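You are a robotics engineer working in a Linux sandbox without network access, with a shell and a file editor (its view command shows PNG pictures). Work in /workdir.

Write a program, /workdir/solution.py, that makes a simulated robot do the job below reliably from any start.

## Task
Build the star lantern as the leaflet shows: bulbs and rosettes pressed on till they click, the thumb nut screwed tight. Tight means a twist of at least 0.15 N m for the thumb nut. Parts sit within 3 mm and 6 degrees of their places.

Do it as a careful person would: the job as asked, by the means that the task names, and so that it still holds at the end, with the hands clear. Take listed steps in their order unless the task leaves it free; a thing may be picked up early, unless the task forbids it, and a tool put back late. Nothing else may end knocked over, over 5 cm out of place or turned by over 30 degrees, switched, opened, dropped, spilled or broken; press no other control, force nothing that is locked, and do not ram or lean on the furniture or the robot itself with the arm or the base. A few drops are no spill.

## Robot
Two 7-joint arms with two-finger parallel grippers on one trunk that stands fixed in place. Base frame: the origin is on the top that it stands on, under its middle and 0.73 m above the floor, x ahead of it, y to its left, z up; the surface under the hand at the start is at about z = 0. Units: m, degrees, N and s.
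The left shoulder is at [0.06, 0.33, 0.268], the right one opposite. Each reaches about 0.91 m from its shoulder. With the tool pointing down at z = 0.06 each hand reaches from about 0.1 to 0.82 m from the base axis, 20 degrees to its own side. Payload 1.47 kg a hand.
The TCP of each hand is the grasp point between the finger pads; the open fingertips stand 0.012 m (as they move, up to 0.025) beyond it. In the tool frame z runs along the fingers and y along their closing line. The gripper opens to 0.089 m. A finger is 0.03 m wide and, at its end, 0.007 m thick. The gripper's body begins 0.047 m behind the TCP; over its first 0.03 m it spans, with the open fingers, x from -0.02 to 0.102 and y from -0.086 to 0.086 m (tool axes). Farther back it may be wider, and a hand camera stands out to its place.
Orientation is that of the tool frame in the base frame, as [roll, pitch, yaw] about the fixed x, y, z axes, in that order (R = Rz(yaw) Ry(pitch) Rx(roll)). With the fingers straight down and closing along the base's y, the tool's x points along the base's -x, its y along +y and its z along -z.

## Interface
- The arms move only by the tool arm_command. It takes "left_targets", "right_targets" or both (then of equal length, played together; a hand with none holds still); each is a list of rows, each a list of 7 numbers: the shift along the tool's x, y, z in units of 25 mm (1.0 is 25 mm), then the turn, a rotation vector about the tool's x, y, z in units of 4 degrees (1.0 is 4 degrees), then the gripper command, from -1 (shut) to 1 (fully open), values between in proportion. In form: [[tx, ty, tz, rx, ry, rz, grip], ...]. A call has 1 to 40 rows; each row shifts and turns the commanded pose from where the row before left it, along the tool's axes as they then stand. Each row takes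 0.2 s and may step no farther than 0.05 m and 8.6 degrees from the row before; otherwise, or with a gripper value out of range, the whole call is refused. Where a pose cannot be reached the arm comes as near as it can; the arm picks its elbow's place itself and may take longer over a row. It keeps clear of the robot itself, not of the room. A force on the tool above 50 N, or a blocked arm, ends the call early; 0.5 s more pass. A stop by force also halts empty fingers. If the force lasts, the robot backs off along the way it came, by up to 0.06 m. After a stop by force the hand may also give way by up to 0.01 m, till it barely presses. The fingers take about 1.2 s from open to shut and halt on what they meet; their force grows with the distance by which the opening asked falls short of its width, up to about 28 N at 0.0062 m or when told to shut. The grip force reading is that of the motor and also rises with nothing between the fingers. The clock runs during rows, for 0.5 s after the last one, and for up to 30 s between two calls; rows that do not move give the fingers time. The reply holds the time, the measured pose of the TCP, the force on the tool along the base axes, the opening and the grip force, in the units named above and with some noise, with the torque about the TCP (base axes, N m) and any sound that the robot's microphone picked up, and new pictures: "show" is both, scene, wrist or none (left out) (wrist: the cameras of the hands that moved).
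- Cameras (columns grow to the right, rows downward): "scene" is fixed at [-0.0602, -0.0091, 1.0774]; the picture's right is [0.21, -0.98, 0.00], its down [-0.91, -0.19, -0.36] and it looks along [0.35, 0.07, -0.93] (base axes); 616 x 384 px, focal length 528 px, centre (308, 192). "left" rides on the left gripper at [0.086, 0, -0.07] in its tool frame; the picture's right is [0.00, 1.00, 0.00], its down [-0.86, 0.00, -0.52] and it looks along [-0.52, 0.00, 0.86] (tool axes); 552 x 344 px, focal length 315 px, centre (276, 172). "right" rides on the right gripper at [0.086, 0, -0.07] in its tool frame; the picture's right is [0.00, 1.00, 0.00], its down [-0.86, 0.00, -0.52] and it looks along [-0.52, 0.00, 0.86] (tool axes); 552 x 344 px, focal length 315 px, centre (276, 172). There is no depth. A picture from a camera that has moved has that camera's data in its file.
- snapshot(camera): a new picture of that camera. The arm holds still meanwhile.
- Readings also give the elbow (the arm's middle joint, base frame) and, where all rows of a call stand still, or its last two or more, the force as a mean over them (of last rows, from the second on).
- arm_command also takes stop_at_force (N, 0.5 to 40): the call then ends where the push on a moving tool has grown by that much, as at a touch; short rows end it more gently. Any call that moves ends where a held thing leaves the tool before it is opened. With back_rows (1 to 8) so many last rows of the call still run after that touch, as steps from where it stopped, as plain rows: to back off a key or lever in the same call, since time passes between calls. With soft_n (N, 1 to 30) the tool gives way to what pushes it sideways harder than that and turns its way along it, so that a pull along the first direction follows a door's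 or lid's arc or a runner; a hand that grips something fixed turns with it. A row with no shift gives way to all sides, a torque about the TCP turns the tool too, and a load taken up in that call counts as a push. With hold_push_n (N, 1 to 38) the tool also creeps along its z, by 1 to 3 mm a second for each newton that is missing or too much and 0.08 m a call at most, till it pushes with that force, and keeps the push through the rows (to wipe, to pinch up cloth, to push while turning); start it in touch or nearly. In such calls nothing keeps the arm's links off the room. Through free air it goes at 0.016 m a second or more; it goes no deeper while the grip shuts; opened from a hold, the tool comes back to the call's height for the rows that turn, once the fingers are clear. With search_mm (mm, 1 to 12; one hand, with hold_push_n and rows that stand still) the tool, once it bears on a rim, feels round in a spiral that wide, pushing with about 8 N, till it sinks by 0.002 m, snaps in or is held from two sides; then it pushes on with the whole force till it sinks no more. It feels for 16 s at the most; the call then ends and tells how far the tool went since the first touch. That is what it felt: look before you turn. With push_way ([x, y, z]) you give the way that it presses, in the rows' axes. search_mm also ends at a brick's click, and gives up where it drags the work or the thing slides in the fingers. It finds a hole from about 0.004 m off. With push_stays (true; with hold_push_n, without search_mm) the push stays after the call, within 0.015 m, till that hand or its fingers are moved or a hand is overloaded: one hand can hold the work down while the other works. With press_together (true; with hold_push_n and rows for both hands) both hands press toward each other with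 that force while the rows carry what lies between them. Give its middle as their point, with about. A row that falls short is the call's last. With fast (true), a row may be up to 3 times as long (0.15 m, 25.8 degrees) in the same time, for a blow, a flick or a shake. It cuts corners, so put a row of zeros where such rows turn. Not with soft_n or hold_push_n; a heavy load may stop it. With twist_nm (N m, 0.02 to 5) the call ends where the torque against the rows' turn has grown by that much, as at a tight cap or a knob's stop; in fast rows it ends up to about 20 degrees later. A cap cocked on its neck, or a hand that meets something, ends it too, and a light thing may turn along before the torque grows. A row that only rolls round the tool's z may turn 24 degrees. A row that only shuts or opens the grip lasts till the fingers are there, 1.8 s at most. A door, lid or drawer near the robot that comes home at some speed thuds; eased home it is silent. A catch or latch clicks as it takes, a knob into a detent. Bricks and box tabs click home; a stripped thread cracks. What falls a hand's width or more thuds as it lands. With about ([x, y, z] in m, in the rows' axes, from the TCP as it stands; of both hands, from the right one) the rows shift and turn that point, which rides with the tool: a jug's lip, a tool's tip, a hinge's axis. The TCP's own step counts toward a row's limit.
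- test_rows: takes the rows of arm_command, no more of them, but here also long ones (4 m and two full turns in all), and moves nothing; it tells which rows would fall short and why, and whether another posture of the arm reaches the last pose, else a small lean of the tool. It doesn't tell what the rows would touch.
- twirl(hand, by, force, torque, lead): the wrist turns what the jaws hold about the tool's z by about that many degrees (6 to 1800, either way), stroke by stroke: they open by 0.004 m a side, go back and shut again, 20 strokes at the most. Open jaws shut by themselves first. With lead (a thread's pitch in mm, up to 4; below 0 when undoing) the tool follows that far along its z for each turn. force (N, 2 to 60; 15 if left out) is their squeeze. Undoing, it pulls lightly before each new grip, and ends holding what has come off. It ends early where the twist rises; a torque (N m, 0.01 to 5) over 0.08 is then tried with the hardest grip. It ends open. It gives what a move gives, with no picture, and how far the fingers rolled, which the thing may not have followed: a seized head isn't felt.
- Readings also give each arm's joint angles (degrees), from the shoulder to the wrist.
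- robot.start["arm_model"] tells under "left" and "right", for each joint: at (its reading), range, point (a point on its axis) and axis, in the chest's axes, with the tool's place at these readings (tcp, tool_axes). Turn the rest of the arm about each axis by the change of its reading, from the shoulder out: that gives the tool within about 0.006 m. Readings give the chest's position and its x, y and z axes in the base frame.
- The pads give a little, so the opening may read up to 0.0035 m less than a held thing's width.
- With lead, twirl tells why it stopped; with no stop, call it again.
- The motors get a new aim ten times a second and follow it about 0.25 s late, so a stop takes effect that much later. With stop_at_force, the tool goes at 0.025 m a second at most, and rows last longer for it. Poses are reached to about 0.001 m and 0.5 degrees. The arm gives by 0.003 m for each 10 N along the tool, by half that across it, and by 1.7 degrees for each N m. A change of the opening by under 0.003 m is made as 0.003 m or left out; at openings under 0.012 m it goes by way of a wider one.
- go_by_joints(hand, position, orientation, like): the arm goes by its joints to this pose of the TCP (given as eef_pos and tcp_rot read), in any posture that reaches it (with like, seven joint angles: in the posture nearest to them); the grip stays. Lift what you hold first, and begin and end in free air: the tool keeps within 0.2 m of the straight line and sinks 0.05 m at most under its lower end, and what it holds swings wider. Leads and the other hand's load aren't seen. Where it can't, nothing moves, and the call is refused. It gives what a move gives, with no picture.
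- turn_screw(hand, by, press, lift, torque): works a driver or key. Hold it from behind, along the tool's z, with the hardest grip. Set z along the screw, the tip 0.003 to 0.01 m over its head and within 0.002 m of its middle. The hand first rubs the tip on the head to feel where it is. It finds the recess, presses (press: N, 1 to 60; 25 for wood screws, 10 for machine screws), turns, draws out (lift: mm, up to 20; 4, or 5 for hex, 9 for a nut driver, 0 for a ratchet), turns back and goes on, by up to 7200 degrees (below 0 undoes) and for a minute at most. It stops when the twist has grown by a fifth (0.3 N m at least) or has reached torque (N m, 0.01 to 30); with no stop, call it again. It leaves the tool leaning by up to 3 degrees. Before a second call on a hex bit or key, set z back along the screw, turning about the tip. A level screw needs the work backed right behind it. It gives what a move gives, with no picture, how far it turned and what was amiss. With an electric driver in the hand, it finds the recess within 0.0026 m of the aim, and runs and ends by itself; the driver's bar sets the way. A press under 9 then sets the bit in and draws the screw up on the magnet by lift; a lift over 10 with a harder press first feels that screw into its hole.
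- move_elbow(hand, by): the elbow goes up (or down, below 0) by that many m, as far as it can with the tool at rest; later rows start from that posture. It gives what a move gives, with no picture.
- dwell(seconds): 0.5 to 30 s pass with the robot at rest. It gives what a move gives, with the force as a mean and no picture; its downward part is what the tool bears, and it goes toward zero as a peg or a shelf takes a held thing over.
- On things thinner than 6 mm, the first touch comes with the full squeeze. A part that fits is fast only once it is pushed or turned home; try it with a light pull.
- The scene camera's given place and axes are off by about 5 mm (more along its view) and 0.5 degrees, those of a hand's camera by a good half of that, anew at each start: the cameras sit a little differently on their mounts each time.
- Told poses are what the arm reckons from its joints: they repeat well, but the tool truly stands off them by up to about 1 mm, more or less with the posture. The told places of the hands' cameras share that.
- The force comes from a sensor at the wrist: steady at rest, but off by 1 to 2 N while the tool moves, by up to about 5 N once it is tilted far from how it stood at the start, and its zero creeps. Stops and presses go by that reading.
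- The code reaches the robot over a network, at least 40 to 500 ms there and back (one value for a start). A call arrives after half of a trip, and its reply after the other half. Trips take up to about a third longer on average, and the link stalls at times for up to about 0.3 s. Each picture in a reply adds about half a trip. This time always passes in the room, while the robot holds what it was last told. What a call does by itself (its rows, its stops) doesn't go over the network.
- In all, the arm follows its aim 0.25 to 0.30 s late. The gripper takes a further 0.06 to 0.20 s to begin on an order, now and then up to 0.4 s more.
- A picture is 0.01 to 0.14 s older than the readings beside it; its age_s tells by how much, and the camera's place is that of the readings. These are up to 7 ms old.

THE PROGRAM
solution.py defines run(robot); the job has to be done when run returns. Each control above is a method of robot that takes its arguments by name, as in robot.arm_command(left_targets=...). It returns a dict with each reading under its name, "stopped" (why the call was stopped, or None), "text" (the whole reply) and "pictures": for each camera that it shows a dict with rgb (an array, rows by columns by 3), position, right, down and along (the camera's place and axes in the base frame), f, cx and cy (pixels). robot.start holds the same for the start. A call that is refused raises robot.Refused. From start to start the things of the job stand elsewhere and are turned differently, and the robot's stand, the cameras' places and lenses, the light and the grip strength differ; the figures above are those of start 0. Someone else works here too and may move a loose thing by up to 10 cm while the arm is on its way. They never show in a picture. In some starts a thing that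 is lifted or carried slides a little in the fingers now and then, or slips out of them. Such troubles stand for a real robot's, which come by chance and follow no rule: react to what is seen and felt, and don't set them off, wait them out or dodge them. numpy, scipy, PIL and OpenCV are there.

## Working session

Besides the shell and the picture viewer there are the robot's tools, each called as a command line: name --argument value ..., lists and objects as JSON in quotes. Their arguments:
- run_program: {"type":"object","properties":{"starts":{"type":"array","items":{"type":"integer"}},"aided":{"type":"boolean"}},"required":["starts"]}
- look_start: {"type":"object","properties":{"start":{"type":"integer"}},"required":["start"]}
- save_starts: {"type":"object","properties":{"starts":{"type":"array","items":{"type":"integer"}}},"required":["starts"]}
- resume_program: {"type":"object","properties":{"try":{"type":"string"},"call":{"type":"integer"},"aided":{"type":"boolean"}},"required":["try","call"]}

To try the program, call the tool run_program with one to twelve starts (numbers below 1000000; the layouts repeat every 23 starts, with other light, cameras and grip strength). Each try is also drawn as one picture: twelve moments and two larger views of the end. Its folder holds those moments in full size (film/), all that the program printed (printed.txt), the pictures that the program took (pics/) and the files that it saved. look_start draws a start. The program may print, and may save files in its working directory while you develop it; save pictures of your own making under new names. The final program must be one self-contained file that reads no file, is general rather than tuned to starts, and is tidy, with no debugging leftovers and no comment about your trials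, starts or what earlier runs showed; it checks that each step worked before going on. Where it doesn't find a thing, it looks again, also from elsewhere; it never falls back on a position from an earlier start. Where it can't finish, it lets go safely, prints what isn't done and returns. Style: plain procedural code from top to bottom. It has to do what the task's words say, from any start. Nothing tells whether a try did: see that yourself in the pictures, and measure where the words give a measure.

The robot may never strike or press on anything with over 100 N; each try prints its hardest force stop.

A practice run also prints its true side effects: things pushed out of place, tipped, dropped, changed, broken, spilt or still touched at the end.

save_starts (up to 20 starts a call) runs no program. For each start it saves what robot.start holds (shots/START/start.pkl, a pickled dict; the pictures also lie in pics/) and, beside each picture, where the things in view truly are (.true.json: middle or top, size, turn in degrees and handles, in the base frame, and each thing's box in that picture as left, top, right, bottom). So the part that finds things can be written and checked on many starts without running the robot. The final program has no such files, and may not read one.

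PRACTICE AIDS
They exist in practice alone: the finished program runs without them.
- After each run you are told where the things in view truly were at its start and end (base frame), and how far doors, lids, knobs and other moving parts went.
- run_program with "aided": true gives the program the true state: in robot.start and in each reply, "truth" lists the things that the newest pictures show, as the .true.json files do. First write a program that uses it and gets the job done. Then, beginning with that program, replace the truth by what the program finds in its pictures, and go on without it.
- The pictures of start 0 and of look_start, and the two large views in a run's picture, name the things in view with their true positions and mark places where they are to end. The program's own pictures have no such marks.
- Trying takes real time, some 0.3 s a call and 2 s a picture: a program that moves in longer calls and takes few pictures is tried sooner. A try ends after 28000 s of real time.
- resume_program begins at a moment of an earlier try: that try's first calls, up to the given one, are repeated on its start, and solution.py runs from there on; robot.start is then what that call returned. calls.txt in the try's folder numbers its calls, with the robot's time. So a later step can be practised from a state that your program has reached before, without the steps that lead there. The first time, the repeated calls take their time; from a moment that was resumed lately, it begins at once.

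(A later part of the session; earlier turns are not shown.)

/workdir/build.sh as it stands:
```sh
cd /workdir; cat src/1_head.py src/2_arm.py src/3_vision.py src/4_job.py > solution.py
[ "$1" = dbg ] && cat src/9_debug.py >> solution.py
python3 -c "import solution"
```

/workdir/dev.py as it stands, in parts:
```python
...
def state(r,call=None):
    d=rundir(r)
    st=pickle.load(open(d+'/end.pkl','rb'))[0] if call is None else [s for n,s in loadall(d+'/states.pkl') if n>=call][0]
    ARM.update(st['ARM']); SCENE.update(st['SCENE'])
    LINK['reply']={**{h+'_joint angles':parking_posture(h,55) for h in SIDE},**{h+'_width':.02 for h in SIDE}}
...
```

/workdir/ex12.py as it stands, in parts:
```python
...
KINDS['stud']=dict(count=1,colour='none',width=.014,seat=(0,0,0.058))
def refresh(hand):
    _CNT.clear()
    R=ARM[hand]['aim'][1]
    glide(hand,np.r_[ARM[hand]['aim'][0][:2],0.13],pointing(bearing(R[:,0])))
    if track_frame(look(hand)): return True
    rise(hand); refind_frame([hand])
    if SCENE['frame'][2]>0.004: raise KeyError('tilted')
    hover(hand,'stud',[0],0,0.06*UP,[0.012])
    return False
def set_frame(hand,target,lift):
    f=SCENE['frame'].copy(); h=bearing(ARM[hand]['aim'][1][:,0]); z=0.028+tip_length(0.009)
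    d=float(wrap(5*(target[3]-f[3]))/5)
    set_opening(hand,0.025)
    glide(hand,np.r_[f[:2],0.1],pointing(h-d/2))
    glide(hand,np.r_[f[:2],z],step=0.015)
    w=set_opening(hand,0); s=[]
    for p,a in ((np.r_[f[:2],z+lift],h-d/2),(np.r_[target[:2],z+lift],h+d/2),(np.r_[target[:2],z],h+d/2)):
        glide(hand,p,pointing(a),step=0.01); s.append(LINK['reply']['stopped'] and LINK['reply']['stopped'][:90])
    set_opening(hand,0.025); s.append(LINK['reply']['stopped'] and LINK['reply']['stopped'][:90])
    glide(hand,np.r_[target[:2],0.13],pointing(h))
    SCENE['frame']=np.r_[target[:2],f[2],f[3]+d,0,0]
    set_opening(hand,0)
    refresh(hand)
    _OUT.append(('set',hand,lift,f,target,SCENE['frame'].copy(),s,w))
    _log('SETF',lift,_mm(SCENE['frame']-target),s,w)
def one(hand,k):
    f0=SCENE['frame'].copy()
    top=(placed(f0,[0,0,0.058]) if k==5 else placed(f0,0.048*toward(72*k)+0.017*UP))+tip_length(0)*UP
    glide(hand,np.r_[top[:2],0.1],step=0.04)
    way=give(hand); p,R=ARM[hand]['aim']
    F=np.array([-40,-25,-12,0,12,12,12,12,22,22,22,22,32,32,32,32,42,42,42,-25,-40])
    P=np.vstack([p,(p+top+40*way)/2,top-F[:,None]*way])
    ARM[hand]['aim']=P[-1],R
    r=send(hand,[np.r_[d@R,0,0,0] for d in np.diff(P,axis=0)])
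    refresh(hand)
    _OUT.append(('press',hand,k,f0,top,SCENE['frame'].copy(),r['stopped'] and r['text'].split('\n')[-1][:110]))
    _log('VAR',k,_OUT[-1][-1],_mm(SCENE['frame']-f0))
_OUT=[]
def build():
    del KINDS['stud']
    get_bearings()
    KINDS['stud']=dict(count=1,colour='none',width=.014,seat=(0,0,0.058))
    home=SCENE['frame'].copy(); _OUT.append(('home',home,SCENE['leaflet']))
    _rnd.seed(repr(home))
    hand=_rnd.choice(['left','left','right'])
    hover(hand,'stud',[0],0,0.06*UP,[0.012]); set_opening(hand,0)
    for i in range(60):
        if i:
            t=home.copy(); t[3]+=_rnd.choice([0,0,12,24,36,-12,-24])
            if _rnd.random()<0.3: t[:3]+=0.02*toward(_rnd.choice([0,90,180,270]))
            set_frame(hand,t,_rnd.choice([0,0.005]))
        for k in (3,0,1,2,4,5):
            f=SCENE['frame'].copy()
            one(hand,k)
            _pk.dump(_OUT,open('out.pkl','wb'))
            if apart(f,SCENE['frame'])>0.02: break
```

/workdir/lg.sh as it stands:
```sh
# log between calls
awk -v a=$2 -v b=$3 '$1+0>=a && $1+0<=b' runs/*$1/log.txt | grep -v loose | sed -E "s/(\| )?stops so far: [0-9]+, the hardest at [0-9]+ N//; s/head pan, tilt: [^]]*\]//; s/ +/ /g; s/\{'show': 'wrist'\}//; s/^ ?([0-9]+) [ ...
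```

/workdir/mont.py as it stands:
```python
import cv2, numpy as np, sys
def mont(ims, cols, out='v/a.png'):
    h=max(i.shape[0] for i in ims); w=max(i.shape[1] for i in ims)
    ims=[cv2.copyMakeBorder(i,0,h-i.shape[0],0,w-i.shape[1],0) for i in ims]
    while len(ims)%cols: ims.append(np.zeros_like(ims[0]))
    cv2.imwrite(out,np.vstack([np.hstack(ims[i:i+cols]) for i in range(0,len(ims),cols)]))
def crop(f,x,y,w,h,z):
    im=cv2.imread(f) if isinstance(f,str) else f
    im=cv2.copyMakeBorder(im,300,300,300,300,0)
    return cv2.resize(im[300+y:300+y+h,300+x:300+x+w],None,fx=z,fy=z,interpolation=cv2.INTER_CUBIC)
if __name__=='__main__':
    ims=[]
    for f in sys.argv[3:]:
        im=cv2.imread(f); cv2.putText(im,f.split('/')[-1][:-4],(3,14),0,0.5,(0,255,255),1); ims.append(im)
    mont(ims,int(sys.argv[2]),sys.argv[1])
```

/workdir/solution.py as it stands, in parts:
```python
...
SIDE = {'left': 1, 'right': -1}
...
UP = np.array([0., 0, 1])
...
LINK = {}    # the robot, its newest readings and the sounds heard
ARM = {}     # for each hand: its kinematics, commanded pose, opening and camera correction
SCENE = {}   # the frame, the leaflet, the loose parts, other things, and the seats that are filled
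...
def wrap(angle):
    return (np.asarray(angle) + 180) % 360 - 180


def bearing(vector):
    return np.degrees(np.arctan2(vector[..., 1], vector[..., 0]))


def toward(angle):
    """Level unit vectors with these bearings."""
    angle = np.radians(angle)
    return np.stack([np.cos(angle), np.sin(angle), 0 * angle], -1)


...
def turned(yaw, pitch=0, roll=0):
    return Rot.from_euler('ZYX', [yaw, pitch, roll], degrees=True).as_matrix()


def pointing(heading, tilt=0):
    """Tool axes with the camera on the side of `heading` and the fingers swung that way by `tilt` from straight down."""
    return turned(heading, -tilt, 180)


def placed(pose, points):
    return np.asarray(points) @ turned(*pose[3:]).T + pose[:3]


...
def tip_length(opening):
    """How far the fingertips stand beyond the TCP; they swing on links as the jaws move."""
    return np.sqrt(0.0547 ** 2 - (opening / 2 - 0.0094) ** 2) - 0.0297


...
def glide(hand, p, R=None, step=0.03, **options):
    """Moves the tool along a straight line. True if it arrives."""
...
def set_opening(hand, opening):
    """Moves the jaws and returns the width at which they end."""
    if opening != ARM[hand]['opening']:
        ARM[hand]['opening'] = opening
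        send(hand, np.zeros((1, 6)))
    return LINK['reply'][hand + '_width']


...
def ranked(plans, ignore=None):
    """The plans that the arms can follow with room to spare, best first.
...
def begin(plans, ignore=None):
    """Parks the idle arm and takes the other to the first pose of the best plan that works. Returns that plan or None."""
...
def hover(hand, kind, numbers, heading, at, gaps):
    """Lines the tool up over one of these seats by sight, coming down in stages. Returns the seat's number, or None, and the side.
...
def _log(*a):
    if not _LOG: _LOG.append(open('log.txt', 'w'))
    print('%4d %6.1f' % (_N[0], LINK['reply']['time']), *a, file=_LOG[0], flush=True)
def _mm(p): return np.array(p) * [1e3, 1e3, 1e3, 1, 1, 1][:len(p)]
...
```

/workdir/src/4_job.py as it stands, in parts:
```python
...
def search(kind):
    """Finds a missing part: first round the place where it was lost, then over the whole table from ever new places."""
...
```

View /workdir/v/a.png

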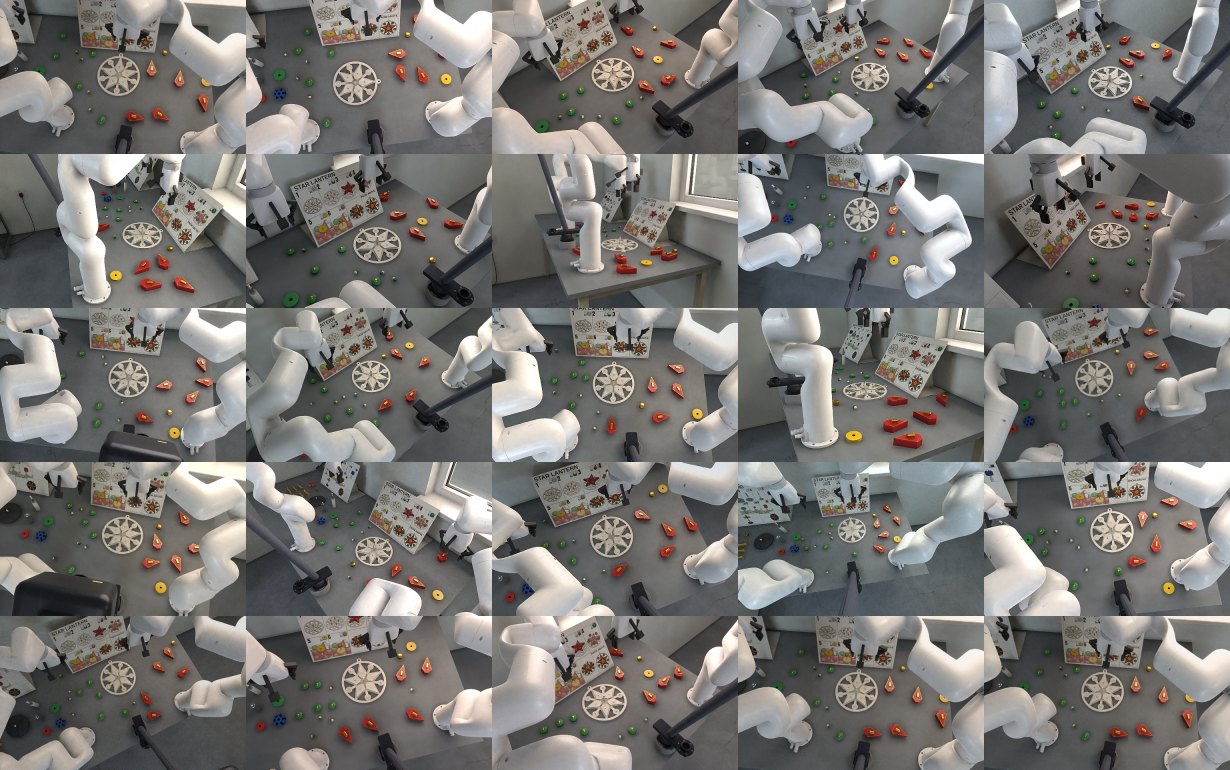

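```bash
cd /workdir && python3 - <<'EOF'
s=open('ex12.py').read()
a=s.index('def set_frame'); b=s.index('def one')
s=s[:a]+'''def set_frame(hand,target,var,heading):
    lean,lift={'A':(0,0.004),'B':(1.5,0.005),'C':(1.5,0.002)}[var]
    f=SCENE['frame'].copy(); z=0.03+tip_length(0.009); y=SCENE['leaflet'][3]
    d=float(wrap(5*(target[3]-f[3]))/5)
    R0,R1=[turned(y+a,0,-lean)@pointing(heading) for a in (-d/2,d/2)]
    set_opening(hand,0.025)
    glide(hand,np.r_[f[:2],0.1],R0)
    glide(hand,np.r_[f[:2],z],step=0.015)
    w=set_opening(hand,0); s=[]
    for p,R in ((np.r_[f[:2],z+lift],R0),(np.r_[target[:2],z+lift],R1),(np.r_[target[:2],z+0.002*(lean>0)],R1))[:2+(var!='C')]:
        glide(hand,p,R,step=0.01); s.append(LINK['reply']['stopped'] and LINK['reply']['stopped'][:90])
    set_opening(hand,0.025); s.append(LINK['reply']['stopped'] and LINK['reply']['stopped'][:90])
    glide(hand,np.r_[target[:2],0.13],pointing(y+heading))
    SCENE['frame']=np.r_[target[:2],f[2],f[3]+d,0,0]
    refresh(hand)
    _OUT.append(('set',hand,var,f,target,SCENE['frame'].copy(),s,w))
    _log('SETF',var,_mm(SCENE['frame']-target),s,w)
def start_over(hand):
    plan=begin([dict(hand=hand,opening=0.025,cost=0,heading=h,poses=[(np.r_[SCENE['frame'][:2],z],pointing(SCENE['leaflet'][3]+h+a)) for z,a in ((.14,0),(.05,-15),(.05,15))]) for h in (0,180)])
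    _H[:]=[plan['heading']]
_H=[]
'''+s[b:]
s=s.replace("    hover(hand,'stud',[0],0,0.06*UP,[0.012])\n    return False","    start_over(hand)\n    return False")
s=s.replace("    glide(hand,np.r_[ARM[hand]['aim'][0][:2],0.13],pointing(bearing(R[:,0])))\n","    if ARM[hand]['aim'][0][2]<0.125: glide(hand,np.r_[SCENE['frame'][:2],0.13] if ARM[hand]['aim'][0][2]>0.09 else np.r_[ARM[hand]['aim'][0][:2],0.13],pointing(bearing(R[:,0])))\n")
s=s.replace("(placed(f0,[0,0,0.058]) if k==5 else","(placed(f0,0.088*toward(72*k+36)+0.014*UP) if k>=5 else")
s=s.replace("    P=np.vstack","    if k>=5: F=np.where(F>0,F/2,F)\n    P=np.vstack").replace("top-F[:,None]*way])","top-F[:,None]*way,(p+top+40*way)/2,p])")
s=s.replace("    refresh(hand)\n    _OUT.append(('press'","    if r['stopped'] or see: refresh(hand)\n    _OUT.append(('press'").replace("def one(hand,k):","def one(hand,k,see=True):\n    _log('NEXT',k,_mm(SCENE['frame']))")
s=s[:s.index("    hand=_rnd.choice")]+'''    hand=_rnd.choice(['left','right'])
    start_over(hand)
    for i in range(200):
        t=home.copy(); t[3]+=float(wrap(5*(SCENE['leaflet'][3]+18-home[3]))/5)+(_rnd.uniform(-3,3) if i%2==0 else -18)
        set_frame(hand,t,'ABCBC'[i%5],_H[0])
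        if i%4==0:
            set_opening(hand,0)
            ks=sorted(range(10),key=lambda k:(k>=5,min(abs(wrap(t[3]-SCENE['leaflet'][3]+72*k+36*(k>=5)-a)) for a in (-150,-30))))
            for j,k in enumerate([ks[0],ks[0],ks[1],ks[1],ks[5],ks[5],ks[6],ks[6],ks[2+i//4%3],ks[2+i//4%3]]):
                one(hand,k,j%2)
        _pk.dump(_OUT,open('out.pkl','wb'))
'''
open('ex13.py','w').write(s)
EOF
bash build.sh dbg; cat ex13.py >> solution.py; python3 -c "import solution"
python3 - <<'EOF'
from dev import *
for r in ('025_start15','025_start18','024_start7','023_start1','024_start9','025_start20'):
    state(r); SCENE['filled']=[]
    for hand in SIDE:
        pl=ranked([dict(hand=hand,opening=0.025,cost=0,heading=h,poses=[(np.r_[SCENE['frame'][:2],z],pointing(SCENE['leaflet'][3]+h+a)) for z,a in ((.14,0),(.05,-15),(.05,15))]) for h in (0,180)])
        print(r,hand,[(p['heading'],round(p['cost'],2),p['q'][6].round()) for p in pl])
EOF
```

```text
025_start15 left [(0, np.float64(1.2), np.float64(31.0)), (180, np.float64(1.85), np.float64(-149.0))]
025_start15 right [(0, np.float64(1.21), np.float64(49.0)), (180, np.float64(1.27), np.float64(-131.0))]
025_start18 left [(0, np.float64(1.77), np.float64(58.0)), (180, np.float64(1.78), np.float64(-121.0))]
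025_start18 right [(180, np.float64(1.25), np.float64(-102.0)), (0, np.float64(1.25), np.float64(78.0))]
024_start7 left [(0, np.float64(1.23), np.float64(60.0)), (180, np.float64(1.24), np.float64(-120.0))]
024_start7 right [(0, np.float64(1.19), np.float64(44.0)), (180, np.float64(1.27), np.float64(-136.0))]
023_start1 left [(0, np.float64(1.2), np.float64(52.0)), (180, np.float64(1.24), np.float64(-128.0))]
023_start1 right [(0, np.float64(1.23), np.float64(62.0)), (180, np.float64(1.23), np.float64(-118.0))]
024_start9 left [(0, np.float64(1.19), np.float64(41.0)), (180, np.float64(1.41), np.float64(-139.0))]
024_start9 right [(0, np.float64(1.22), np.float64(50.0)), (180, np.float64(1.26), np.float64(-130.0))]
025_start20 left []
025_start20 right []
```

run_program --starts '[15,18,20,6,21,13,1,7,3]'

```text
start 15: the program ran to its end; ended at 2301 s after 1280 calls; force stops 0; side effects: none; picture: runs/026_start15/film.png
truly, at the start (base frame, m): lantern frame middle [0.388, 0.003, 0.029], turned -97.0 degrees; star point middle [0.337, -0.406, 0.019], turned -88.0 degrees; star point middle [0.522, -0.33, 0.019], turned 31.0 degrees; star point middle [0.238, -0.3, 0.019], turned -159.0 degrees; star point middle [0.355, -0.185, 0.019], turned 18.0 degrees; star point middle [0.227, -0.168, 0.019], turned -78.0 degrees; centre disc middle [0.107, -0.222, 0.006], turned -171.0 degrees; plug-in bulb middle [0.28, 0.193, 0.007], turned 137.0 degrees; rosette middle [0.354, 0.166, 0.009], turned 171.0 degrees; plug-in bulb middle [0.483, 0.32, 0.007], turned -92.0 degrees; rosette middle [0.431, 0.232, 0.009], turned -10.0 degrees; plug-in bulb middle [0.295, 0.238, 0.007], turned 61.0 degrees; rosette middle [0.143, 0.245, 0.009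], turned -160.0 degrees; plug-in bulb middle [0.515, 0.27, 0.007], turned -100.0 degrees; rosette middle [0.532, 0.348, 0.009], turned -1.0 degrees; plug-in bulb middle [0.195, 0.348, 0.007], turned 115.0 degrees
truly, at the end (base frame, m): lantern frame middle [0.388, 0.009, 0.029], turned -75.0 degrees; star point middle [0.337, -0.406, 0.019], turned -88.0 degrees; star point middle [0.238, -0.3, 0.019], turned -159.0 degrees; star point middle [0.355, -0.185, 0.019], turned 18.0 degrees; star point middle [0.227, -0.168, 0.019], turned -78.0 degrees; centre disc middle [0.107, -0.222, 0.006], turned -171.0 degrees; plug-in bulb middle [0.28, 0.193, 0.007], turned 137.0 degrees; rosette middle [0.354, 0.166, 0.009], turned 171.0 degrees; plug-in bulb middle [0.483, 0.32, 0.007], turned -92.0 degrees; rosette middle [0.431, 0.232, 0.009], turned -10.0 degrees; plug-in bulb middle [0.295, 0.238, 0.007], turned 61.0 degrees; rosette middle [0.143, 0.245, 0.009], turned -160.0 degrees; plug-in bulb middle [0.515, 0.27, 0.007], turned -100.0 degrees; rosette middle [0.532, 0.348, 0.009], turned -1.0 degrees; rosette middle [0.5, 0.199, 0.009], turned 99.0 degrees; thumb nut middle [0.45, -0.194, 0.012], turned -165.0 degrees
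KeyError: 'too long'
filled 0 cpu 19

start 18: the program ran to its end; ended at 142 s after 99 calls; force stops 1, the hardest at 354 N; side effects: none; picture: runs/026_start18/film.png
truly, at the start (base frame, m): lantern frame middle [0.369, -0.054, 0.029], turned -94.0 degrees; star point middle [0.491, -0.403, 0.019], turned -158.0 degrees; star point middle [0.249, -0.288, 0.019], turned 91.0 degrees; star point middle [0.149, -0.219, 0.019], turned 52.0 degrees; star point middle [0.369, -0.269, 0.019], turned -23.0 degrees; star point middle [0.351, -0.442, 0.019], turned -176.0 degrees; centre disc middle [0.194, -0.385, 0.006], turned 20.0 degrees; plug-in bulb middle [0.066, 0.177, 0.007], turned -179.0 degrees; rosette middle [0.274, 0.314, 0.009], turned -171.0 degrees; plug-in bulb middle [0.316, 0.118, 0.007], turned -40.0 degrees; rosette middle [0.253, 0.172, 0.009], turned -56.0 degrees; plug-in bulb middle [0.364, 0.13, 0.007], turned -61.0 degrees; rosette middle [0.441, 0.107, 0.009], turned 20.0 degrees; plug-in bulb middle [0.357, 0.34, 0.007], turned -11.0 degrees; rosette middle [0.148, -0.032, 0.009], turned 173.0 degrees; rosette middle [0.397, 0.209, 0.009], turned -93.0 degrees
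truly, at the end (base frame, m): lantern frame middle [0.435, 0.01, 0.038], turned -128.0 degrees; star point middle [0.491, -0.403, 0.019], turned -158.0 degrees; star point middle [0.249, -0.288, 0.019], turned 91.0 degrees; star point middle [0.149, -0.219, 0.019], turned 52.0 degrees; star point middle [0.369, -0.269, 0.019], turned -23.0 degrees; star point middle [0.351, -0.442, 0.019], turned -176.0 degrees; centre disc middle [0.194, -0.385, 0.006], turned 20.0 degrees; plug-in bulb middle [0.066, 0.177, 0.007], turned -179.0 degrees; rosette middle [0.274, 0.314, 0.009], turned -171.0 degrees; plug-in bulb middle [0.316, 0.118, 0.007], turned -40.0 degrees; rosette middle [0.253, 0.172, 0.009], turned -56.0 degrees; plug-in bulb middle [0.364, 0.13, 0.007], turned -61.0 degrees; rosette middle [0.414, 0.107, 0.009], turned 23.0 degrees; plug-in bulb middle [0.357, 0.34, 0.007], turned -11.0 degrees; rosette middle [0.148, -0.032, 0.009], turned 173.0 degrees; plug-in bulb middle [0.277, 0.245, 0.007], turned 125.0 degrees
KeyError: 'tilted'
filled 0 cpu 7

start 20: the program ran to its end; ended at 2304 s after 1184 calls; force stops 13, the hardest at 56 N; side effects: none; picture: runs/026_start20/film.png
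truly, at the start (base frame, m): lantern frame middle [0.361, 0.013, 0.029], turned -83.0 degrees; star point middle [0.165, -0.103, 0.019], turned 19.0 degrees; star point middle [0.391, -0.363, 0.019], turned -164.0 degrees; star point middle [0.24, -0.404, 0.019], turned -69.0 degrees; star point middle [0.32, -0.262, 0.019], turned -149.0 degrees; star point middle [0.043, -0.119, 0.019], turned -102.0 degrees; centre disc middle [0.626, -0.219, 0.006], turned -176.0 degrees; plug-in bulb middle [0.372, 0.335, 0.007], turned 163.0 degrees; rosette middle [0.119, 0.05, 0.009], turned -58.0 degrees; plug-in bulb middle [0.49, 0.36, 0.007], turned 52.0 degrees; rosette middle [0.283, 0.166, 0.009], turned -106.0 degrees; plug-in bulb middle [0.157, -0.026, 0.007], turned -38.0 degrees; rosette middle [0.343, 0.281, 0.009], turned 98.0 degrees; plug-in bulb middle [0.223, 0.358, 0.007], turned -169.0 degrees; rosette middle [0.149, 0.198, 0.009], turned -56.0 degrees; plug-in bulb middle [0.323, 0.351, 0.007], turned -125.0 degrees
truly, at the end (base frame, m): lantern frame middle [0.362, 0.017, 0.029], turned -66.0 degrees; star point middle [0.165, -0.103, 0.019], turned 19.0 degrees; star point middle [0.391, -0.363, 0.019], turned -164.0 degrees; star point middle [0.24, -0.404, 0.019], turned -69.0 degrees; star point middle [0.32, -0.262, 0.019], turned -149.0 degrees; star point middle [0.043, -0.119, 0.019], turned -102.0 degrees; plug-in bulb middle [0.372, 0.335, 0.007], turned 163.0 degrees; rosette middle [0.119, 0.05, 0.009], turned -58.0 degrees; plug-in bulb middle [0.49, 0.36, 0.007], turned 52.0 degrees; rosette middle [0.273, 0.217, 0.009], turned -78.0 degrees; plug-in bulb middle [0.157, -0.026, 0.007], turned -38.0 degrees; rosette middle [0.343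, 0.281, 0.009], turned 98.0 degrees; plug-in bulb middle [0.223, 0.358, 0.007], turned -169.0 degrees; rosette middle [0.149, 0.198, 0.009], turned -56.0 degrees; plug-in bulb middle [0.323, 0.351, 0.007], turned -125.0 degrees; rosette middle [0.382, 0.2, 0.009], turned -127.0 degrees
KeyError: 'too long'
filled 0 cpu 17

start 6: the program ran to its end; ended at 2303 s after 1256 calls; force stops 18, the hardest at 68 N; side effects: none; picture: runs/026_start6/film.png
truly, at the start (base frame, m): lantern frame middle [0.356, 0.003, 0.029], turned -91.0 degrees; star point middle [0.257, -0.187, 0.019], turned -178.0 degrees; star point middle [0.371, -0.451, 0.019], turned -12.0 degrees; star point middle [0.181, -0.387, 0.019], turned -143.0 degrees; star point middle [0.419, -0.219, 0.019], turned -124.0 degrees; star point middle [0.594, -0.292, 0.019], turned -75.0 degrees; centre disc middle [0.306, -0.286, 0.006], turned -91.0 degrees; plug-in bulb middle [0.211, 0.098, 0.007], turned -95.0 degrees; rosette middle [0.426, 0.155, 0.009], turned -109.0 degrees; rosette middle [0.196, 0.147, 0.009], turned 6.0 degrees; plug-in bulb middle [0.538, 0.292, 0.007], turned -11.0 degrees; rosette middle [0.409, 0.31, 0.009], turned 55.0 degrees; plug-in bulb middle [0.286, 0.18, 0.007], turned 92.0 degrees; rosette middle [0.57, 0.342, 0.009], turned -169.0 degrees; plug-in bulb middle [0.155, 0.082, 0.007], turned -7.0 degrees; rosette middle [0.3, 0.385, 0.009], turned -92.0 degrees
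truly, at the end (base frame, m): lantern frame middle [0.352, -0.005, 0.029], turned -142.0 degrees; star point middle [0.257, -0.187, 0.019], turned -178.0 degrees; star point middle [0.371, -0.451, 0.019], turned -12.0 degrees; star point middle [0.181, -0.387, 0.019], turned -143.0 degrees; star point middle [0.419, -0.219, 0.019], turned -124.0 degrees; centre disc middle [0.306, -0.286, 0.006], turned -91.0 degrees; plug-in bulb middle [0.211, 0.098, 0.007], turned -95.0 degrees; rosette middle [0.426, 0.155, 0.009], turned -109.0 degrees; plug-in bulb middle [0.183, 0.285, 0.007], turned 112.0 degrees; rosette middle [0.196, 0.147, 0.009], turned 6.0 degrees; plug-in bulb middle [0.538, 0.292, 0.007], turned -11.0 degrees; rosette middle [0.409, 0.31, 0.009], turned 55.0 degrees; plug-in bulb middle [0.286, 0.18, 0.007], turned 92.0 degrees; rosette middle [0.57, 0.342, 0.009], turned -169.0 degrees; plug-in bulb middle [0.155, 0.082, 0.007], turned -7.0 degrees; rosette middle [0.3, 0.385, 0.009], turned -92.0 degrees
KeyError: 'too long'
filled 0 cpu 19

start 21: the program ran to its end; ended at 2301 s after 1355 calls; force stops 18, the hardest at 58 N; side effects: star frame is still touched; picture: runs/026_start21/film.png
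truly, at the start (base frame, m): lantern frame middle [0.376, -0.009, 0.029], turned -96.0 degrees; star point middle [0.128, 0.157, 0.019], turned -162.0 degrees; star point middle [0.138, 0.029, 0.019], turned -147.0 degrees; star point middle [0.345, -0.206, 0.019], turned -34.0 degrees; star point middle [0.342, -0.345, 0.019], turned -25.0 degrees; star point middle [0.112, -0.189, 0.019], turned -140.0 degrees; centre disc middle [0.474, -0.314, 0.006], turned -27.0 degrees; plug-in bulb middle [0.225, 0.206, 0.007], turned -93.0 degrees; rosette middle [0.3, 0.353, 0.009], turned -145.0 degrees; plug-in bulb middle [0.18, 0.313, 0.007], turned 82.0 degrees; rosette middle [0.307, 0.255, 0.009], turned -115.0 degrees; plug-in bulb middle [0.244, -0.226, 0.007], turned 65.0 degrees; rosette middle [0.425, 0.225, 0.009], turned 64.0 degrees; plug-in bulb middle [0.389, 0.161, 0.007], turned 119.0 degrees; rosette middle [0.295, 0.184, 0.009], turned -33.0 degrees; plug-in bulb middle [0.253, 0.256, 0.007], turned -9.0 degrees
truly, at the end (base frame, m): lantern frame middle [0.375, -0.008, 0.029], turned -95.0 degrees; star point middle [0.128, 0.157, 0.019], turned -162.0 degrees; star point middle [0.138, 0.029, 0.019], turned -147.0 degrees; star point middle [0.345, -0.206, 0.019], turned -34.0 degrees; star point middle [0.342, -0.345, 0.019], turned -25.0 degrees; star point middle [0.112, -0.189, 0.019], turned -140.0 degrees; plug-in bulb middle [0.225, 0.206, 0.007], turned -93.0 degrees; rosette middle [0.3, 0.353, 0.009], turned -145.0 degrees; rosette middle [0.307, 0.255, 0.009], turned -115.0 degrees; plug-in bulb middle [0.244, -0.226, 0.007], turned 65.0 degrees; rosette middle [0.425, 0.225, 0.009], turned 64.0 degrees; plug-in bulb middle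 [0.389, 0.161, 0.007], turned 119.0 degrees; rosette middle [0.295, 0.184, 0.009], turned -33.0 degrees; plug-in bulb middle [0.253, 0.256, 0.007], turned -9.0 degrees; rosette middle [0.439, 0.288, 0.009], turned -164.0 degrees; thumb nut middle [0.439, -0.234, 0.012], turned -61.0 degrees
KeyError: 'too long'
filled 0 cpu 20

start 13: the program ran to its end; ended at 464 s after 231 calls; force stops 1, the hardest at 609 N; side effects: none; picture: runs/026_start13/film.png
truly, at the start (base frame, m): lantern frame middle [0.355, -0.006, 0.029], turned -85.0 degrees; star point middle [0.637, -0.257, 0.019], turned -118.0 degrees; star point middle [0.32, -0.465, 0.019], turned 166.0 degrees; star point middle [0.464, -0.356, 0.019], turned 128.0 degrees; star point middle [0.434, -0.195, 0.019], turned -22.0 degrees; star point middle [0.331, -0.371, 0.019], turned -7.0 degrees; centre disc middle [0.166, -0.376, 0.006], turned -153.0 degrees; plug-in bulb middle [0.261, 0.192, 0.007], turned -36.0 degrees; plug-in bulb middle [0.236, -0.176, 0.007], turned -61.0 degrees; rosette middle [0.351, 0.229, 0.009], turned -144.0 degrees; plug-in bulb middle [0.274, 0.33, 0.007], turned -5.0 degrees; plug-in bulb middle [0.297, 0.143, 0.007], turned -106.0 degrees; rosette middle [0.183, 0.044, 0.009], turned 13.0 degrees; plug-in bulb middle [0.428, 0.267, 0.007], turned 175.0 degrees; rosette middle [0.429, 0.184, 0.009], turned -88.0 degrees; thumb nut middle [0.168, -0.111, 0.012], turned 133.0 degrees
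truly, at the end (base frame, m): lantern frame middle [0.17, 0.043, 0.046], turned -73.0 degrees; star point middle [0.637, -0.257, 0.019], turned -118.0 degrees; star point middle [0.32, -0.465, 0.019], turned 166.0 degrees; star point middle [0.464, -0.356, 0.019], turned 128.0 degrees; star point middle [0.434, -0.195, 0.019], turned -22.0 degrees; star point middle [0.331, -0.371, 0.019], turned -7.0 degrees; centre disc middle [0.166, -0.376, 0.006], turned -153.0 degrees; plug-in bulb middle [0.261, 0.192, 0.007], turned -36.0 degrees; rosette middle [0.146, -0.016, 0.009], turned 4.0 degrees; plug-in bulb middle [0.236, -0.176, 0.007], turned -61.0 degrees; rosette middle [0.351, 0.229, 0.009], turned -144.0 degrees; plug-in bulb middle [0.274, 0.33, 0.007], turned -5.0 degrees; rosette middle [0.213, 0.302, 0.009], turned -175.0 degrees; plug-in bulb middle [0.297, 0.143, 0.007], turned -106.0 degrees; plug-in bulb middle [0.428, 0.267, 0.007], turned 175.0 degrees; rosette middle [0.429, 0.184, 0.009], turned -88.0 degrees
KeyError: 'tilted'
filled 0 cpu 8

start 1: the program ran to its end; ended at 2301 s after 1269 calls; force stops 54, the hardest at 68 N; side effects: star frame is still touched; picture: runs/026_start1/film.png
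truly, at the start (base frame, m): lantern frame middle [0.272, 0.054, 0.029], turned 176.0 degrees; star point middle [0.285, -0.182, 0.019], turned -167.0 degrees; star point middle [0.267, -0.282, 0.019], turned 18.0 degrees; star point middle [0.384, -0.414, 0.019], turned 16.0 degrees; star point middle [0.394, -0.173, 0.019], turned 82.0 degrees; star point middle [0.559, -0.329, 0.019], turned -152.0 degrees; centre disc middle [0.227, -0.408, 0.006], turned -76.0 degrees; plug-in bulb middle [0.235, 0.303, 0.007], turned 176.0 degrees; rosette middle [0.306, 0.299, 0.009], turned 98.0 degrees; plug-in bulb middle [0.338, 0.357, 0.007], turned 131.0 degrees; rosette middle [0.09, 0.23, 0.009], turned 75.0 degrees; plug-in bulb middle [0.419, 0.3, 0.007], turned 76.0 degrees; rosette middle [0.448, 0.173, 0.009], turned 41.0 degrees; plug-in bulb middle [0.478, 0.413, 0.007], turned 174.0 degrees; rosette middle [0.59, 0.286, 0.009], turned 123.0 degrees; rosette middle [0.485, 0.347, 0.009], turned 44.0 degrees
truly, at the end (base frame, m): lantern frame middle [0.269, 0.055, 0.029], turned 147.0 degrees; star point middle [0.285, -0.182, 0.019], turned -167.0 degrees; star point middle [0.267, -0.282, 0.019], turned 18.0 degrees; star point middle [0.384, -0.414, 0.019], turned 16.0 degrees; star point middle [0.394, -0.173, 0.019], turned 82.0 degrees; star point middle [0.559, -0.329, 0.019], turned -152.0 degrees; centre disc middle [0.227, -0.408, 0.006], turned -76.0 degrees; plug-in bulb middle [0.235, 0.303, 0.007], turned 176.0 degrees; rosette middle [0.306, 0.299, 0.009], turned 98.0 degrees; plug-in bulb middle [0.338, 0.357, 0.007], turned 131.0 degrees; rosette middle [0.09, 0.23, 0.009], turned 75.0 degrees; plug-in bulb middle [0.419, 0.3, 0.007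], turned 76.0 degrees; rosette middle [0.448, 0.173, 0.009], turned 41.0 degrees; plug-in bulb middle [0.478, 0.413, 0.007], turned 174.0 degrees; rosette middle [0.59, 0.286, 0.009], turned 123.0 degrees; rosette middle [0.485, 0.347, 0.009], turned 44.0 degrees
KeyError: 'too long'
filled 0 cpu 18

start 7: the program ran to its end; ended at 2305 s after 1033 calls; force stops 0; side effects: none; picture: runs/026_start7/film.png
truly, at the start (base frame, m): lantern frame middle [0.31, -0.084, 0.029], turned 168.0 degrees; star point middle [0.478, -0.37, 0.019], turned -4.0 degrees; star point middle [0.449, -0.283, 0.019], turned -164.0 degrees; star point middle [0.2, -0.435, 0.019], turned -35.0 degrees; star point middle [0.218, -0.304, 0.019], turned 104.0 degrees; star point middle [0.045, -0.131, 0.019], turned 134.0 degrees; centre disc middle [0.328, -0.387, 0.006], turned 163.0 degrees; plug-in bulb middle [0.475, 0.325, 0.007], turned 16.0 degrees; plug-in bulb middle [0.292, 0.129, 0.007], turned 133.0 degrees; rosette middle [0.393, 0.245, 0.009], turned -179.0 degrees; plug-in bulb middle [0.521, 0.286, 0.007], turned -15.0 degrees; rosette middle [0.109, 0.209, 0.009], turned -37.0 degrees; plug-in bulb middle [0.348, 0.358, 0.007], turned -153.0 degrees; rosette middle [0.315, 0.244, 0.009], turned -95.0 degrees; thumb nut middle [0.558, -0.302, 0.012], turned -51.0 degrees; lantern leaflet middle [0.565, 0.016, 0.133], turned -88.0 degrees
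truly, at the end (base frame, m): lantern frame middle [0.307, -0.083, 0.029], turned 145.0 degrees; star point middle [0.478, -0.37, 0.019], turned -4.0 degrees; star point middle [0.449, -0.283, 0.019], turned -164.0 degrees; star point middle [0.2, -0.435, 0.019], turned -35.0 degrees; star point middle [0.218, -0.304, 0.019], turned 104.0 degrees; star point middle [0.045, -0.131, 0.019], turned 134.0 degrees; centre disc middle [0.328, -0.387, 0.006], turned 163.0 degrees; plug-in bulb middle [0.218, 0.256, 0.007], turned 24.0 degrees; rosette middle [0.147, 0.104, 0.009], turned -109.0 degrees; rosette middle [0.224, 0.322, 0.009], turned -149.0 degrees; plug-in bulb middle [0.292, 0.129, 0.007], turned 133.0 degrees; rosette middle [0.393, 0.245, 0.009], turned -179.0 degrees; rosette middle [0.109, 0.209, 0.009], turned -37.0 degrees; rosette middle [0.315, 0.244, 0.009], turned -95.0 degrees; thumb nut middle [0.558, -0.302, 0.012], turned -51.0 degrees; lantern leaflet middle [0.565, 0.016, 0.133], turned -88.0 degrees
KeyError: 'too long'
filled 0 cpu 16

start 3: the program ran to its end; ended at 2300 s after 1244 calls; force stops 25, the hardest at 62 N; side effects: none; picture: runs/026_start3/film.png
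truly, at the start (base frame, m): lantern frame middle [0.292, -0.014, 0.029], turned -178.0 degrees; star point middle [0.366, -0.419, 0.019], turned -5.0 degrees; star point middle [0.287, -0.275, 0.019], turned 2.0 degrees; star point middle [0.216, -0.42, 0.019], turned -2.0 degrees; star point middle [0.411, -0.185, 0.019], turned 7.0 degrees; star point middle [0.48, -0.285, 0.019], turned 58.0 degrees; centre disc middle [0.029, -0.222, 0.006], turned -132.0 degrees; plug-in bulb middle [0.117, 0.157, 0.007], turned -70.0 degrees; rosette middle [0.054, 0.181, 0.009], turned 150.0 degrees; plug-in bulb middle [0.435, 0.125, 0.007], turned 139.0 degrees; rosette middle [0.395, 0.177, 0.009], turned -33.0 degrees; plug-in bulb middle [0.465, 0.338, 0.007], turned -17.0 degrees; rosette middle [0.396, 0.371, 0.009], turned 26.0 degrees; rosette middle [0.326, 0.244, 0.009], turned -17.0 degrees; plug-in bulb middle [0.236, 0.139, 0.007], turned -73.0 degrees; rosette middle [0.545, 0.307, 0.009], turned 92.0 degrees
truly, at the end (base frame, m): lantern frame middle [0.298, -0.014, 0.029], turned -143.0 degrees; star point middle [0.366, -0.419, 0.019], turned -5.0 degrees; star point middle [0.287, -0.275, 0.019], turned 2.0 degrees; star point middle [0.216, -0.42, 0.019], turned -2.0 degrees; star point middle [0.411, -0.185, 0.019], turned 7.0 degrees; star point middle [0.48, -0.285, 0.019], turned 58.0 degrees; centre disc middle [0.029, -0.222, 0.006], turned -132.0 degrees; plug-in bulb middle [0.117, 0.157, 0.007], turned -70.0 degrees; rosette middle [0.054, 0.181, 0.009], turned 150.0 degrees; plug-in bulb middle [0.435, 0.125, 0.007], turned 139.0 degrees; rosette middle [0.395, 0.177, 0.009], turned -33.0 degrees; plug-in bulb middle [0.465, 0.338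, 0.007], turned -17.0 degrees; rosette middle [0.396, 0.371, 0.009], turned 26.0 degrees; plug-in bulb middle [0.162, 0.285, 0.007], turned -64.0 degrees; rosette middle [0.326, 0.244, 0.009], turned -17.0 degrees; plug-in bulb middle [0.236, 0.139, 0.007], turned -73.0 degrees
KeyError: 'too long'
filled 0 cpu 18
```

```bash
cd /workdir && cat > t50.py <<'EOF'
from dev import *
import re,collections
C=collections.Counter(); D=collections.Counter(); ST=collections.Counter()
for d in sorted(glob.glob('runs/'+sys.argv[1]+'*')):
    L=[l for l in open(d+'/log.txt')]
    l=[l for l in L if '  frame [' in l and 'leaflet' in l][0]
    home,leaf=[np.array(x.split(),float) for x in re.findall(r'\[([^\]\[]*)\]',l)[:2]]
    print(d)
    for i,l in enumerate(L):
        if 'SETF' in l:
            v=l.split()[3]; x=np.array(re.search(r'\[([^\]]*)\]',l)[1].split(),float); C[v]+=1
            if np.hypot(*x[:2])>3.5 or 'force' in l or abs(wrap(5*x[3]))>15: print('   SET',l.split()[0],v,x[[0,1,3]],'force' in l)
        if 'NEXT' in l:
            k=int(l.split()[3]); f=np.array(re.search(r'\[([^\]]*)\]',l)[1].split(),float)
            dr=float(wrap(f[3]-leaf[3]+72*k+36*(k>=5))); D[('peg' if k>=5 else 'pin',int(round(dr/18)*18))]+=1
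            j=[n for n in range(i,min(i+60,len(L))) if 'VAR' in L[n]]
            st=re.findall(r'row (\d+).* limit at (\d+)',L[i+2]) if i+2<len(L) else []
            x=np.array(re.findall(r'\[([^\]]*)\]',L[j[0]])[-1].split(),float) if j else np.full(6,999.)
            if st: ST[int(st[0][0])]+=1
            if np.hypot(*x[:2])>3.5 or (st and int(st[0][1])>60): print('   ',l.split()[0],L[i+1].split()[4],'k',k,'dir %.0f'%dr,'rel',(f-home)[:2],x[[0,1,3]],st)
print(C,sorted(D.items()),sorted(ST.items()))
EOF
python3 t50.py 026 2>&1 | cut -c1-400 | head -70; bash lg.sh 026_start18 78 97 200; bash lg.sh 026_start13 222 229 200
```

```text
runs/026_start1
   SET 580 C [-0.1  1.2  3.6] False
   SET 655 C [ 0.7  2.3 -3.8] False
    844 l k 3 dir 90 rel [-0.3 -0.9] [-0.  0. -0.] [('19', '65')]
    885 l k 0 dir -127 rel [-0.4 -0.5] [0.3 0.2 0. ] [('12', '64')]
    889 l k 0 dir -127 rel [-0.1 -0.3] [-0.1  0.3 -0. ] [('7', '67')]
    893 l k 1 dir -55 rel [-0.2  0. ] [-0.2 -0.2  0. ] [('16', '68')]
    897 l k 1 dir -55 rel [-0.5 -0.2] [-0.1  0.1 -0. ] [('16', '63')]
    913 l k 2 dir 17 rel [-0.4 -0.1] [-0.1 -0.1  0. ] [('12', '64')]
    957 l k 0 dir -129 rel [0.2 0.5] [0.1 0.1 0. ] [('15', '62')]
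    965 l k 1 dir -57 rel [0.2 0.6] [-0.1 -0.2 -0. ] [('17', '62')]
    985 l k 4 dir 159 rel [0.2 0.3] [ 0.1 -0.   0. ] [('16', '62')]
    989 l k 4 dir 159 rel [0.3 0.3] [-0.1 -0.  -0. ] [('19', '65')]
    1108 l k 0 dir -127 rel [0.1 1.1] [ 0.1 -0.3 -0. ] [('15', '65')]
    1116 l k 1 dir -55 rel [0.1 1. ] [ 0.1 -0.3 -0. ] [('19', '61')]
    1132 l k 2 dir 17 rel [0.6 0.8] [-0.5 -0.1 -0. ] [('15', '65')]
    1136 l k 2 dir 17 rel [0.1 0.7] [-0.  -0.1 -0. ] [('15', '63')]
    1267 l k 9 dir -159 rel [0.8 0. ] [999. 999. 999.] []
runs/026_start13
    222 l k 9 dir -20 rel [0.6 2.3] [999. 999. 999.] [('20', '609')]
runs/026_start15
   SET 397 C [-0.8  1.4  3.9] False
   SET 406 A [ 0.7  3.5 -0. ] False
   SET 530 C [0.2 1.2 3.7] False
   SET 862 C [-0.3 -0.7  4.3] False
   SET 911 C [ 0.  -0.6  3.8] False
   SET 1243 C [-0.1  1.8  4.1] False
    1278 r k 3 dir -123 rel [1.8 2.4] [999. 999. 999.] []
runs/026_start18
   SET 82 A [ 11.9   0.1 -18.6] False
    91 l k 3 dir -144 rel [11.6  0.6] [999. 999. 999.] [('7', '354')]
runs/026_start20
   SET 248 C [-0.7  1.1  4.4] False
   SET 398 C [-0.4  1.6  3.5] False
   SET 580 C [0.4 0.2 3.4] False
   SET 869 C [-0.7 -0.1  4. ] False
   SET 920 C [-0.2 -0.5  1. ] True
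   SET 1078 B [-39.8  25.  -24.6] False
    1182 r k 9 dir -17 rel [0.6 1. ] [999. 999. 999.] []
runs/026_start21
   SET 74 A [11.3  1.3 -0.9] False
   SET 205 C [-0.1  0.9  4.7] False
   SET 254 C [-0.6  0.8  4.4] False
   SET 387 C [-0.5  1.7  6.2] False
   SET 537 C [-0.1  2.   5.7] False
   SET 719 C [0.2 3.6 1.3] False
   SET 918 C [-0.3  0.1  3.8] False
   SET 936 B [15.  -3.9 -9.7] False
   SET 1264 C [ 0.2 -0.2  4.3] False
runs/026_start3
    638 l k 3 dir 160 rel [-0.4 -1.7] [-0.2 -0.5  0. ] [('19', '62')]
    1240 l k 6 dir 52 rel [ 0.  -1.3] [999. 999. 999.] []
runs/026_start6
   SET 197 C [-1.  -0.5  3.6] False
   SET 396 B [ 11.    0.9 -24.4] False
   SET 678 A [ 34.4   2.  -24.1] False
    1100 l k 3 dir 163 rel [0.1 1. ] [ 0.   0.1 -0. ] [('16', '68')]
    1255 recent k 9 dir -87 rel [0.6 0.4] [999. 999. 999.] []
runs/026_start7
    1031 l k 3 dir 89 rel [0.4 0.1] [999. 999. 999.] []
Counter({'B': 196, 'C': 191, 'A': 101}) [(('peg', -162), 193), (('peg', -90), 51), (('peg', -36), 2), (('peg', -18), 194), (('peg', 54), 36), (('peg', 126), 18), (('peg', 180), 2), (('pin', -144), 2), (('pin', -126), 232), (('pin', -72), 2), (('pin', -54), 242), (('pin', 18), 114), (('pin', 90), 76), (('pin', 144), 2), (('pin', 162), 84)] [(7, 10), (11, 3), (12, 15), (15, 10), (16, 19), (17, 5), (
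79 l [415. 0.5 318. ] F [-0.1, 0.3, 0.0] w 14.1  
79 view 20 left
79 fit frame [20] [372.5 -53.2 0.9 355.1 0. 0. ] moved [ 0.5 0.8 0.9 -0.4 0. 0. ] share 1.00
79 end refind_frame None
79 ranked 2 -> 2 [('l', 1.1, 180, None)]
80 l [414.9 0.5 318. ] F [-0.3, 0.5, -0.1] w 25.2 
81 . go_by l [372.7 -53.2 141. ] F [0.4, 0.1, -0.4] w 25.2 [ 46 10 5 119 -1 50 -133] 
82 SETF A [ 11.9 0.1 1. -18.6 0. 0. ] [None, None, None, None] 0.01
83 l [372.8 -53.2 139.9] F [0.2, 0.4, -0.2] w 0.0 
83 NEXT 4 [372.5 -53.2 0.9 355.1 0. 0. ]
84 l [ 383.1 -100.3 100.2] F [-0.2, -0.2, 0.5] w 0.0 
85 l [ 382.3 -100. 99.6] F [0.3, 0.3, -0.2] w 0.0 
85 VAR 4 None [0. 0. 0. 0. 0. 0.]
85 NEXT 4 [372.5 -53.2 0.9 355.1 0. 0. ]
86 l [ 382.6 -100.4 99.6] F [0.0, 0.2, -0.1] w 0.0 
87 l [ 382.8 -100.1 99.7] F [0.0, 0.1, -0.1] w 0.0 
88 l [371.8 -53.5 130. ] F [-0.4, 0.1, -0.1] w 0.0 
89 l [372.2 -53.4 130. ] F [-0.3, 0.0, -0.2] w 0.0  
89 view 21 left
89 fit frame [21] [372.2 -52.7 -0. 355.1 0. 0. ] moved [-0.3 0.5 -0.9 0. 0. 0. ] share 1.00
89 VAR 4 None [-0.3 0.5 -0.9 0. 0. 0. ]
89 NEXT 3 [372.2 -52.7 -0. 355.1 0. 0. ]
90 l [331.4 -77.3 100.5] F [0.0, 0.3, -0.2] w 0.0 
91 l [330.2 -77.5 100. ] F [0.2, 0.5, 0.1] w 0.0 
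91 VAR 3 None [0. 0. 0. 0. 0. 0.]
91 NEXT 3 [372.2 -52.7 -0. 355.1 0. 0. ]
92 l [330.4 -77.8 99.8] F [0.2, 0.1, 0.0] w 0.0 
93 l [325. -71.7 33. ] F [-1.6, 2.2, -4.9] w 0.0 | stopped in row 7 (left hand): the force on the tool passed its limit at 354 N (the readings are from after the stop); the commanded pose is now the m
94 l [331.3 -75.1 139.3] F [-0.2, -0.1, -0.1] w 0.0 
95 l [331.1 -74.9 139.2] F [-0.2, 0.6, -0.4] w 0.0  
95 view 22 left
95 fit frame [22] [379. -47.9 -0. 357.1 0. 0. ] moved [6.8 4.8 0. 2. 0. 0. ] share 0.07
95 REFIND_FRAME
95 ranked 72 -> 55 [('l', 0.06, None, None)]
96 l [331.2 -74.9 139.1] F [-0.1, 0.2, -0.3] w 14.1 
97 . go_by l [410.5 13.9 318.1] F [0.2, 0.1, -0.6] w 14.1 [ 34 -3 -4 109 26 76 -96] 
222 l [433. -24.8 100.7] F [-0.5, -0.7, -0.3] w 0.0 
222 VAR 9 None [0. 0. 0. 0. 0. 0.]
222 NEXT 9 [347. -4. -0.4 22.5 0. 0. ]
223 l [433.6 -25.8 100.5] F [-0.5, -0.7, 0.0] w 0.0 
224 l [421.1 -24.1 46.9] F [-1.4, 0.6, -1.2] w 0.0 | stopped in row 20 (left hand): the force on the tool passed its limit at 609 N (the readings are from after the stop); the commanded pose is now th
225 l [421.8 -26.6 134.3] F [-0.6, -0.7, -0.3] w 0.0 
226 l [422.1 -26.7 133.9] F [-0.5, -0.8, -0.1] w 0.0  
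226 view 40 left
226 fit frame [40] [347. -4. -0.4 22.5 0. 0. ] moved [0. 0. 0. 0. 0. 0.] share 0.00
227 l [421.8 -26.4 139.1] F [-0.4, -0.6, -0.4] w 0.0 
227 REFIND_FRAME
227 ranked 72 -> 60 [('l', 0.06, None, None)]
228 l [421.8 -26.3 138.9] F [-0.4, -0.6, -0.4] w 14.0 
229 . go_by l [385.4 62.3 318.2] F [-0.6, -0.9, -0.3] w 14.0 [ 26 -12 0 118 26 77 -100] 
```

```bash
cd /workdir; bash lg.sh 026_start20 913 920 260; echo; bash lg.sh 026_start18 66 74 260; echo; bash lg.sh 026_start6 662 671 260
```

```text
913 r [353.9 13.2 99.8] F [0.5, -0.5, -1.2] w 25.0 
914 r [353.3 13.2 53.6] F [0.3, -0.3, -1.2] w 25.0 
915 r [353.5 12.8 53.7] F [1.0, -1.4, -0.9] w 9.9 
916 r [354.2 13.1 55.6] F [0.4, -0.4, -3.4] w 9.9 
917 r [353.8 13. 56. ] F [0.5, -0.6, -3.1] w 9.6 
918 r [353. 13.1 57.1] F [0.5, 0.0, -0.9] w 20.8 | stopped in row 1 (right hand): the force on the tool passed its limit at 50 N (the readings are from after the stop); the commanded pose is now the measured one
919 r [352.7 12.4 130.1] F [0.1, 0.4, -1.0] w 25.0 
920 r [352.7 12.2 129.7] F [0.6, -0.3, -1.3] w 25.0  
920 view 137 right
920 fit frame [137] [352.9 12.3 0.4 6.2 0. 0. ] moved [-0.2 -0.5 0. 1. 0. 0. ] share 1.00
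920 SETF C [-0.2 -0.5 0.4 1. 0. 0. ] [None, None, 'stopped in row 1 (right hand): the force on the tool passed its limit at 50 N (the reading'] 0.0099

66 l [360.8 -53.1 100. ] F [0.3, 0.2, 0.0] w 24.8 
67 l [360.6 -53.5 54.6] F [0.2, 0.0, -0.1] w 24.8 
68 l [360.6 -52.7 53.6] F [0.1, 0.8, -3.0] w 10.0 
69 l [360.4 -53.2 58.5] F [0.1, 0.2, -2.4] w 10.0 
70 l [360.7 -53.6 59.1] F [-0.1, 0.5, -2.2] w 10.0 
71 l [360.4 -53.5 55. ] F [-0.1, 0.5, -2.7] w 10.0 
72 l [360.4 -53.5 54.9] F [-0.2, 0.4, -0.3] w 25.2 
73 l [360.4 -53.6 130.1] F [-0.1, 0.7, -0.1] w 25.2 
74 l [360.5 -53.7 129.7] F [-0.1, 0.6, -0.2] w 25.2  
74 view 19 left
74 fit frame [19] [372.2 -52.8 -0.2 374.5 0. 0. ] moved [11.6 0.6 -0. 0.8 0. 0. ] share 0.48

662 l [347.3 0.3 99.2] F [-0.4, 1.0, 0.4] w 25.2 
663 l [347. 0.3 54.4] F [-0.5, 1.1, 0.6] w 25.2 
664 l [346.9 0.6 54.3] F [-0.8, 2.1, 0.7] w 10.0 
665 l [347.9 -0.2 57.7] F [-0.6, 1.0, -1.7] w 10.0 
666 l [347.6 1.8 58.7] F [-0.4, 0.8, -1.5] w 10.0 
667 l [347.4 1.3 54.1] F [0.1, 1.7, -0.3] w 10.0 
668 l [347.3 1.1 54.2] F [-0.7, 1.0, 0.5] w 25.2 
669 l [346.6 1.4 130. ] F [-0.3, 1.2, 0.6] w 25.2 
670 l [346.7 1.2 129.6] F [-0.5, 1.1, 0.5] w 25.2  
670 view 100 left
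670 fit frame [100] [352.8 -2.3 0.4 357.2 0. 0. ] moved [ 6.6 -4.1 0.1 -2. 0. 0. ] share 0.13
671 l [347.1 1.1 140.2] F [-0.6, 1.0, 0.4] w 25.2 
671 REFIND_FRAME
671 ranked 72 -> 62 [('l', 0.06, None, None)]
```

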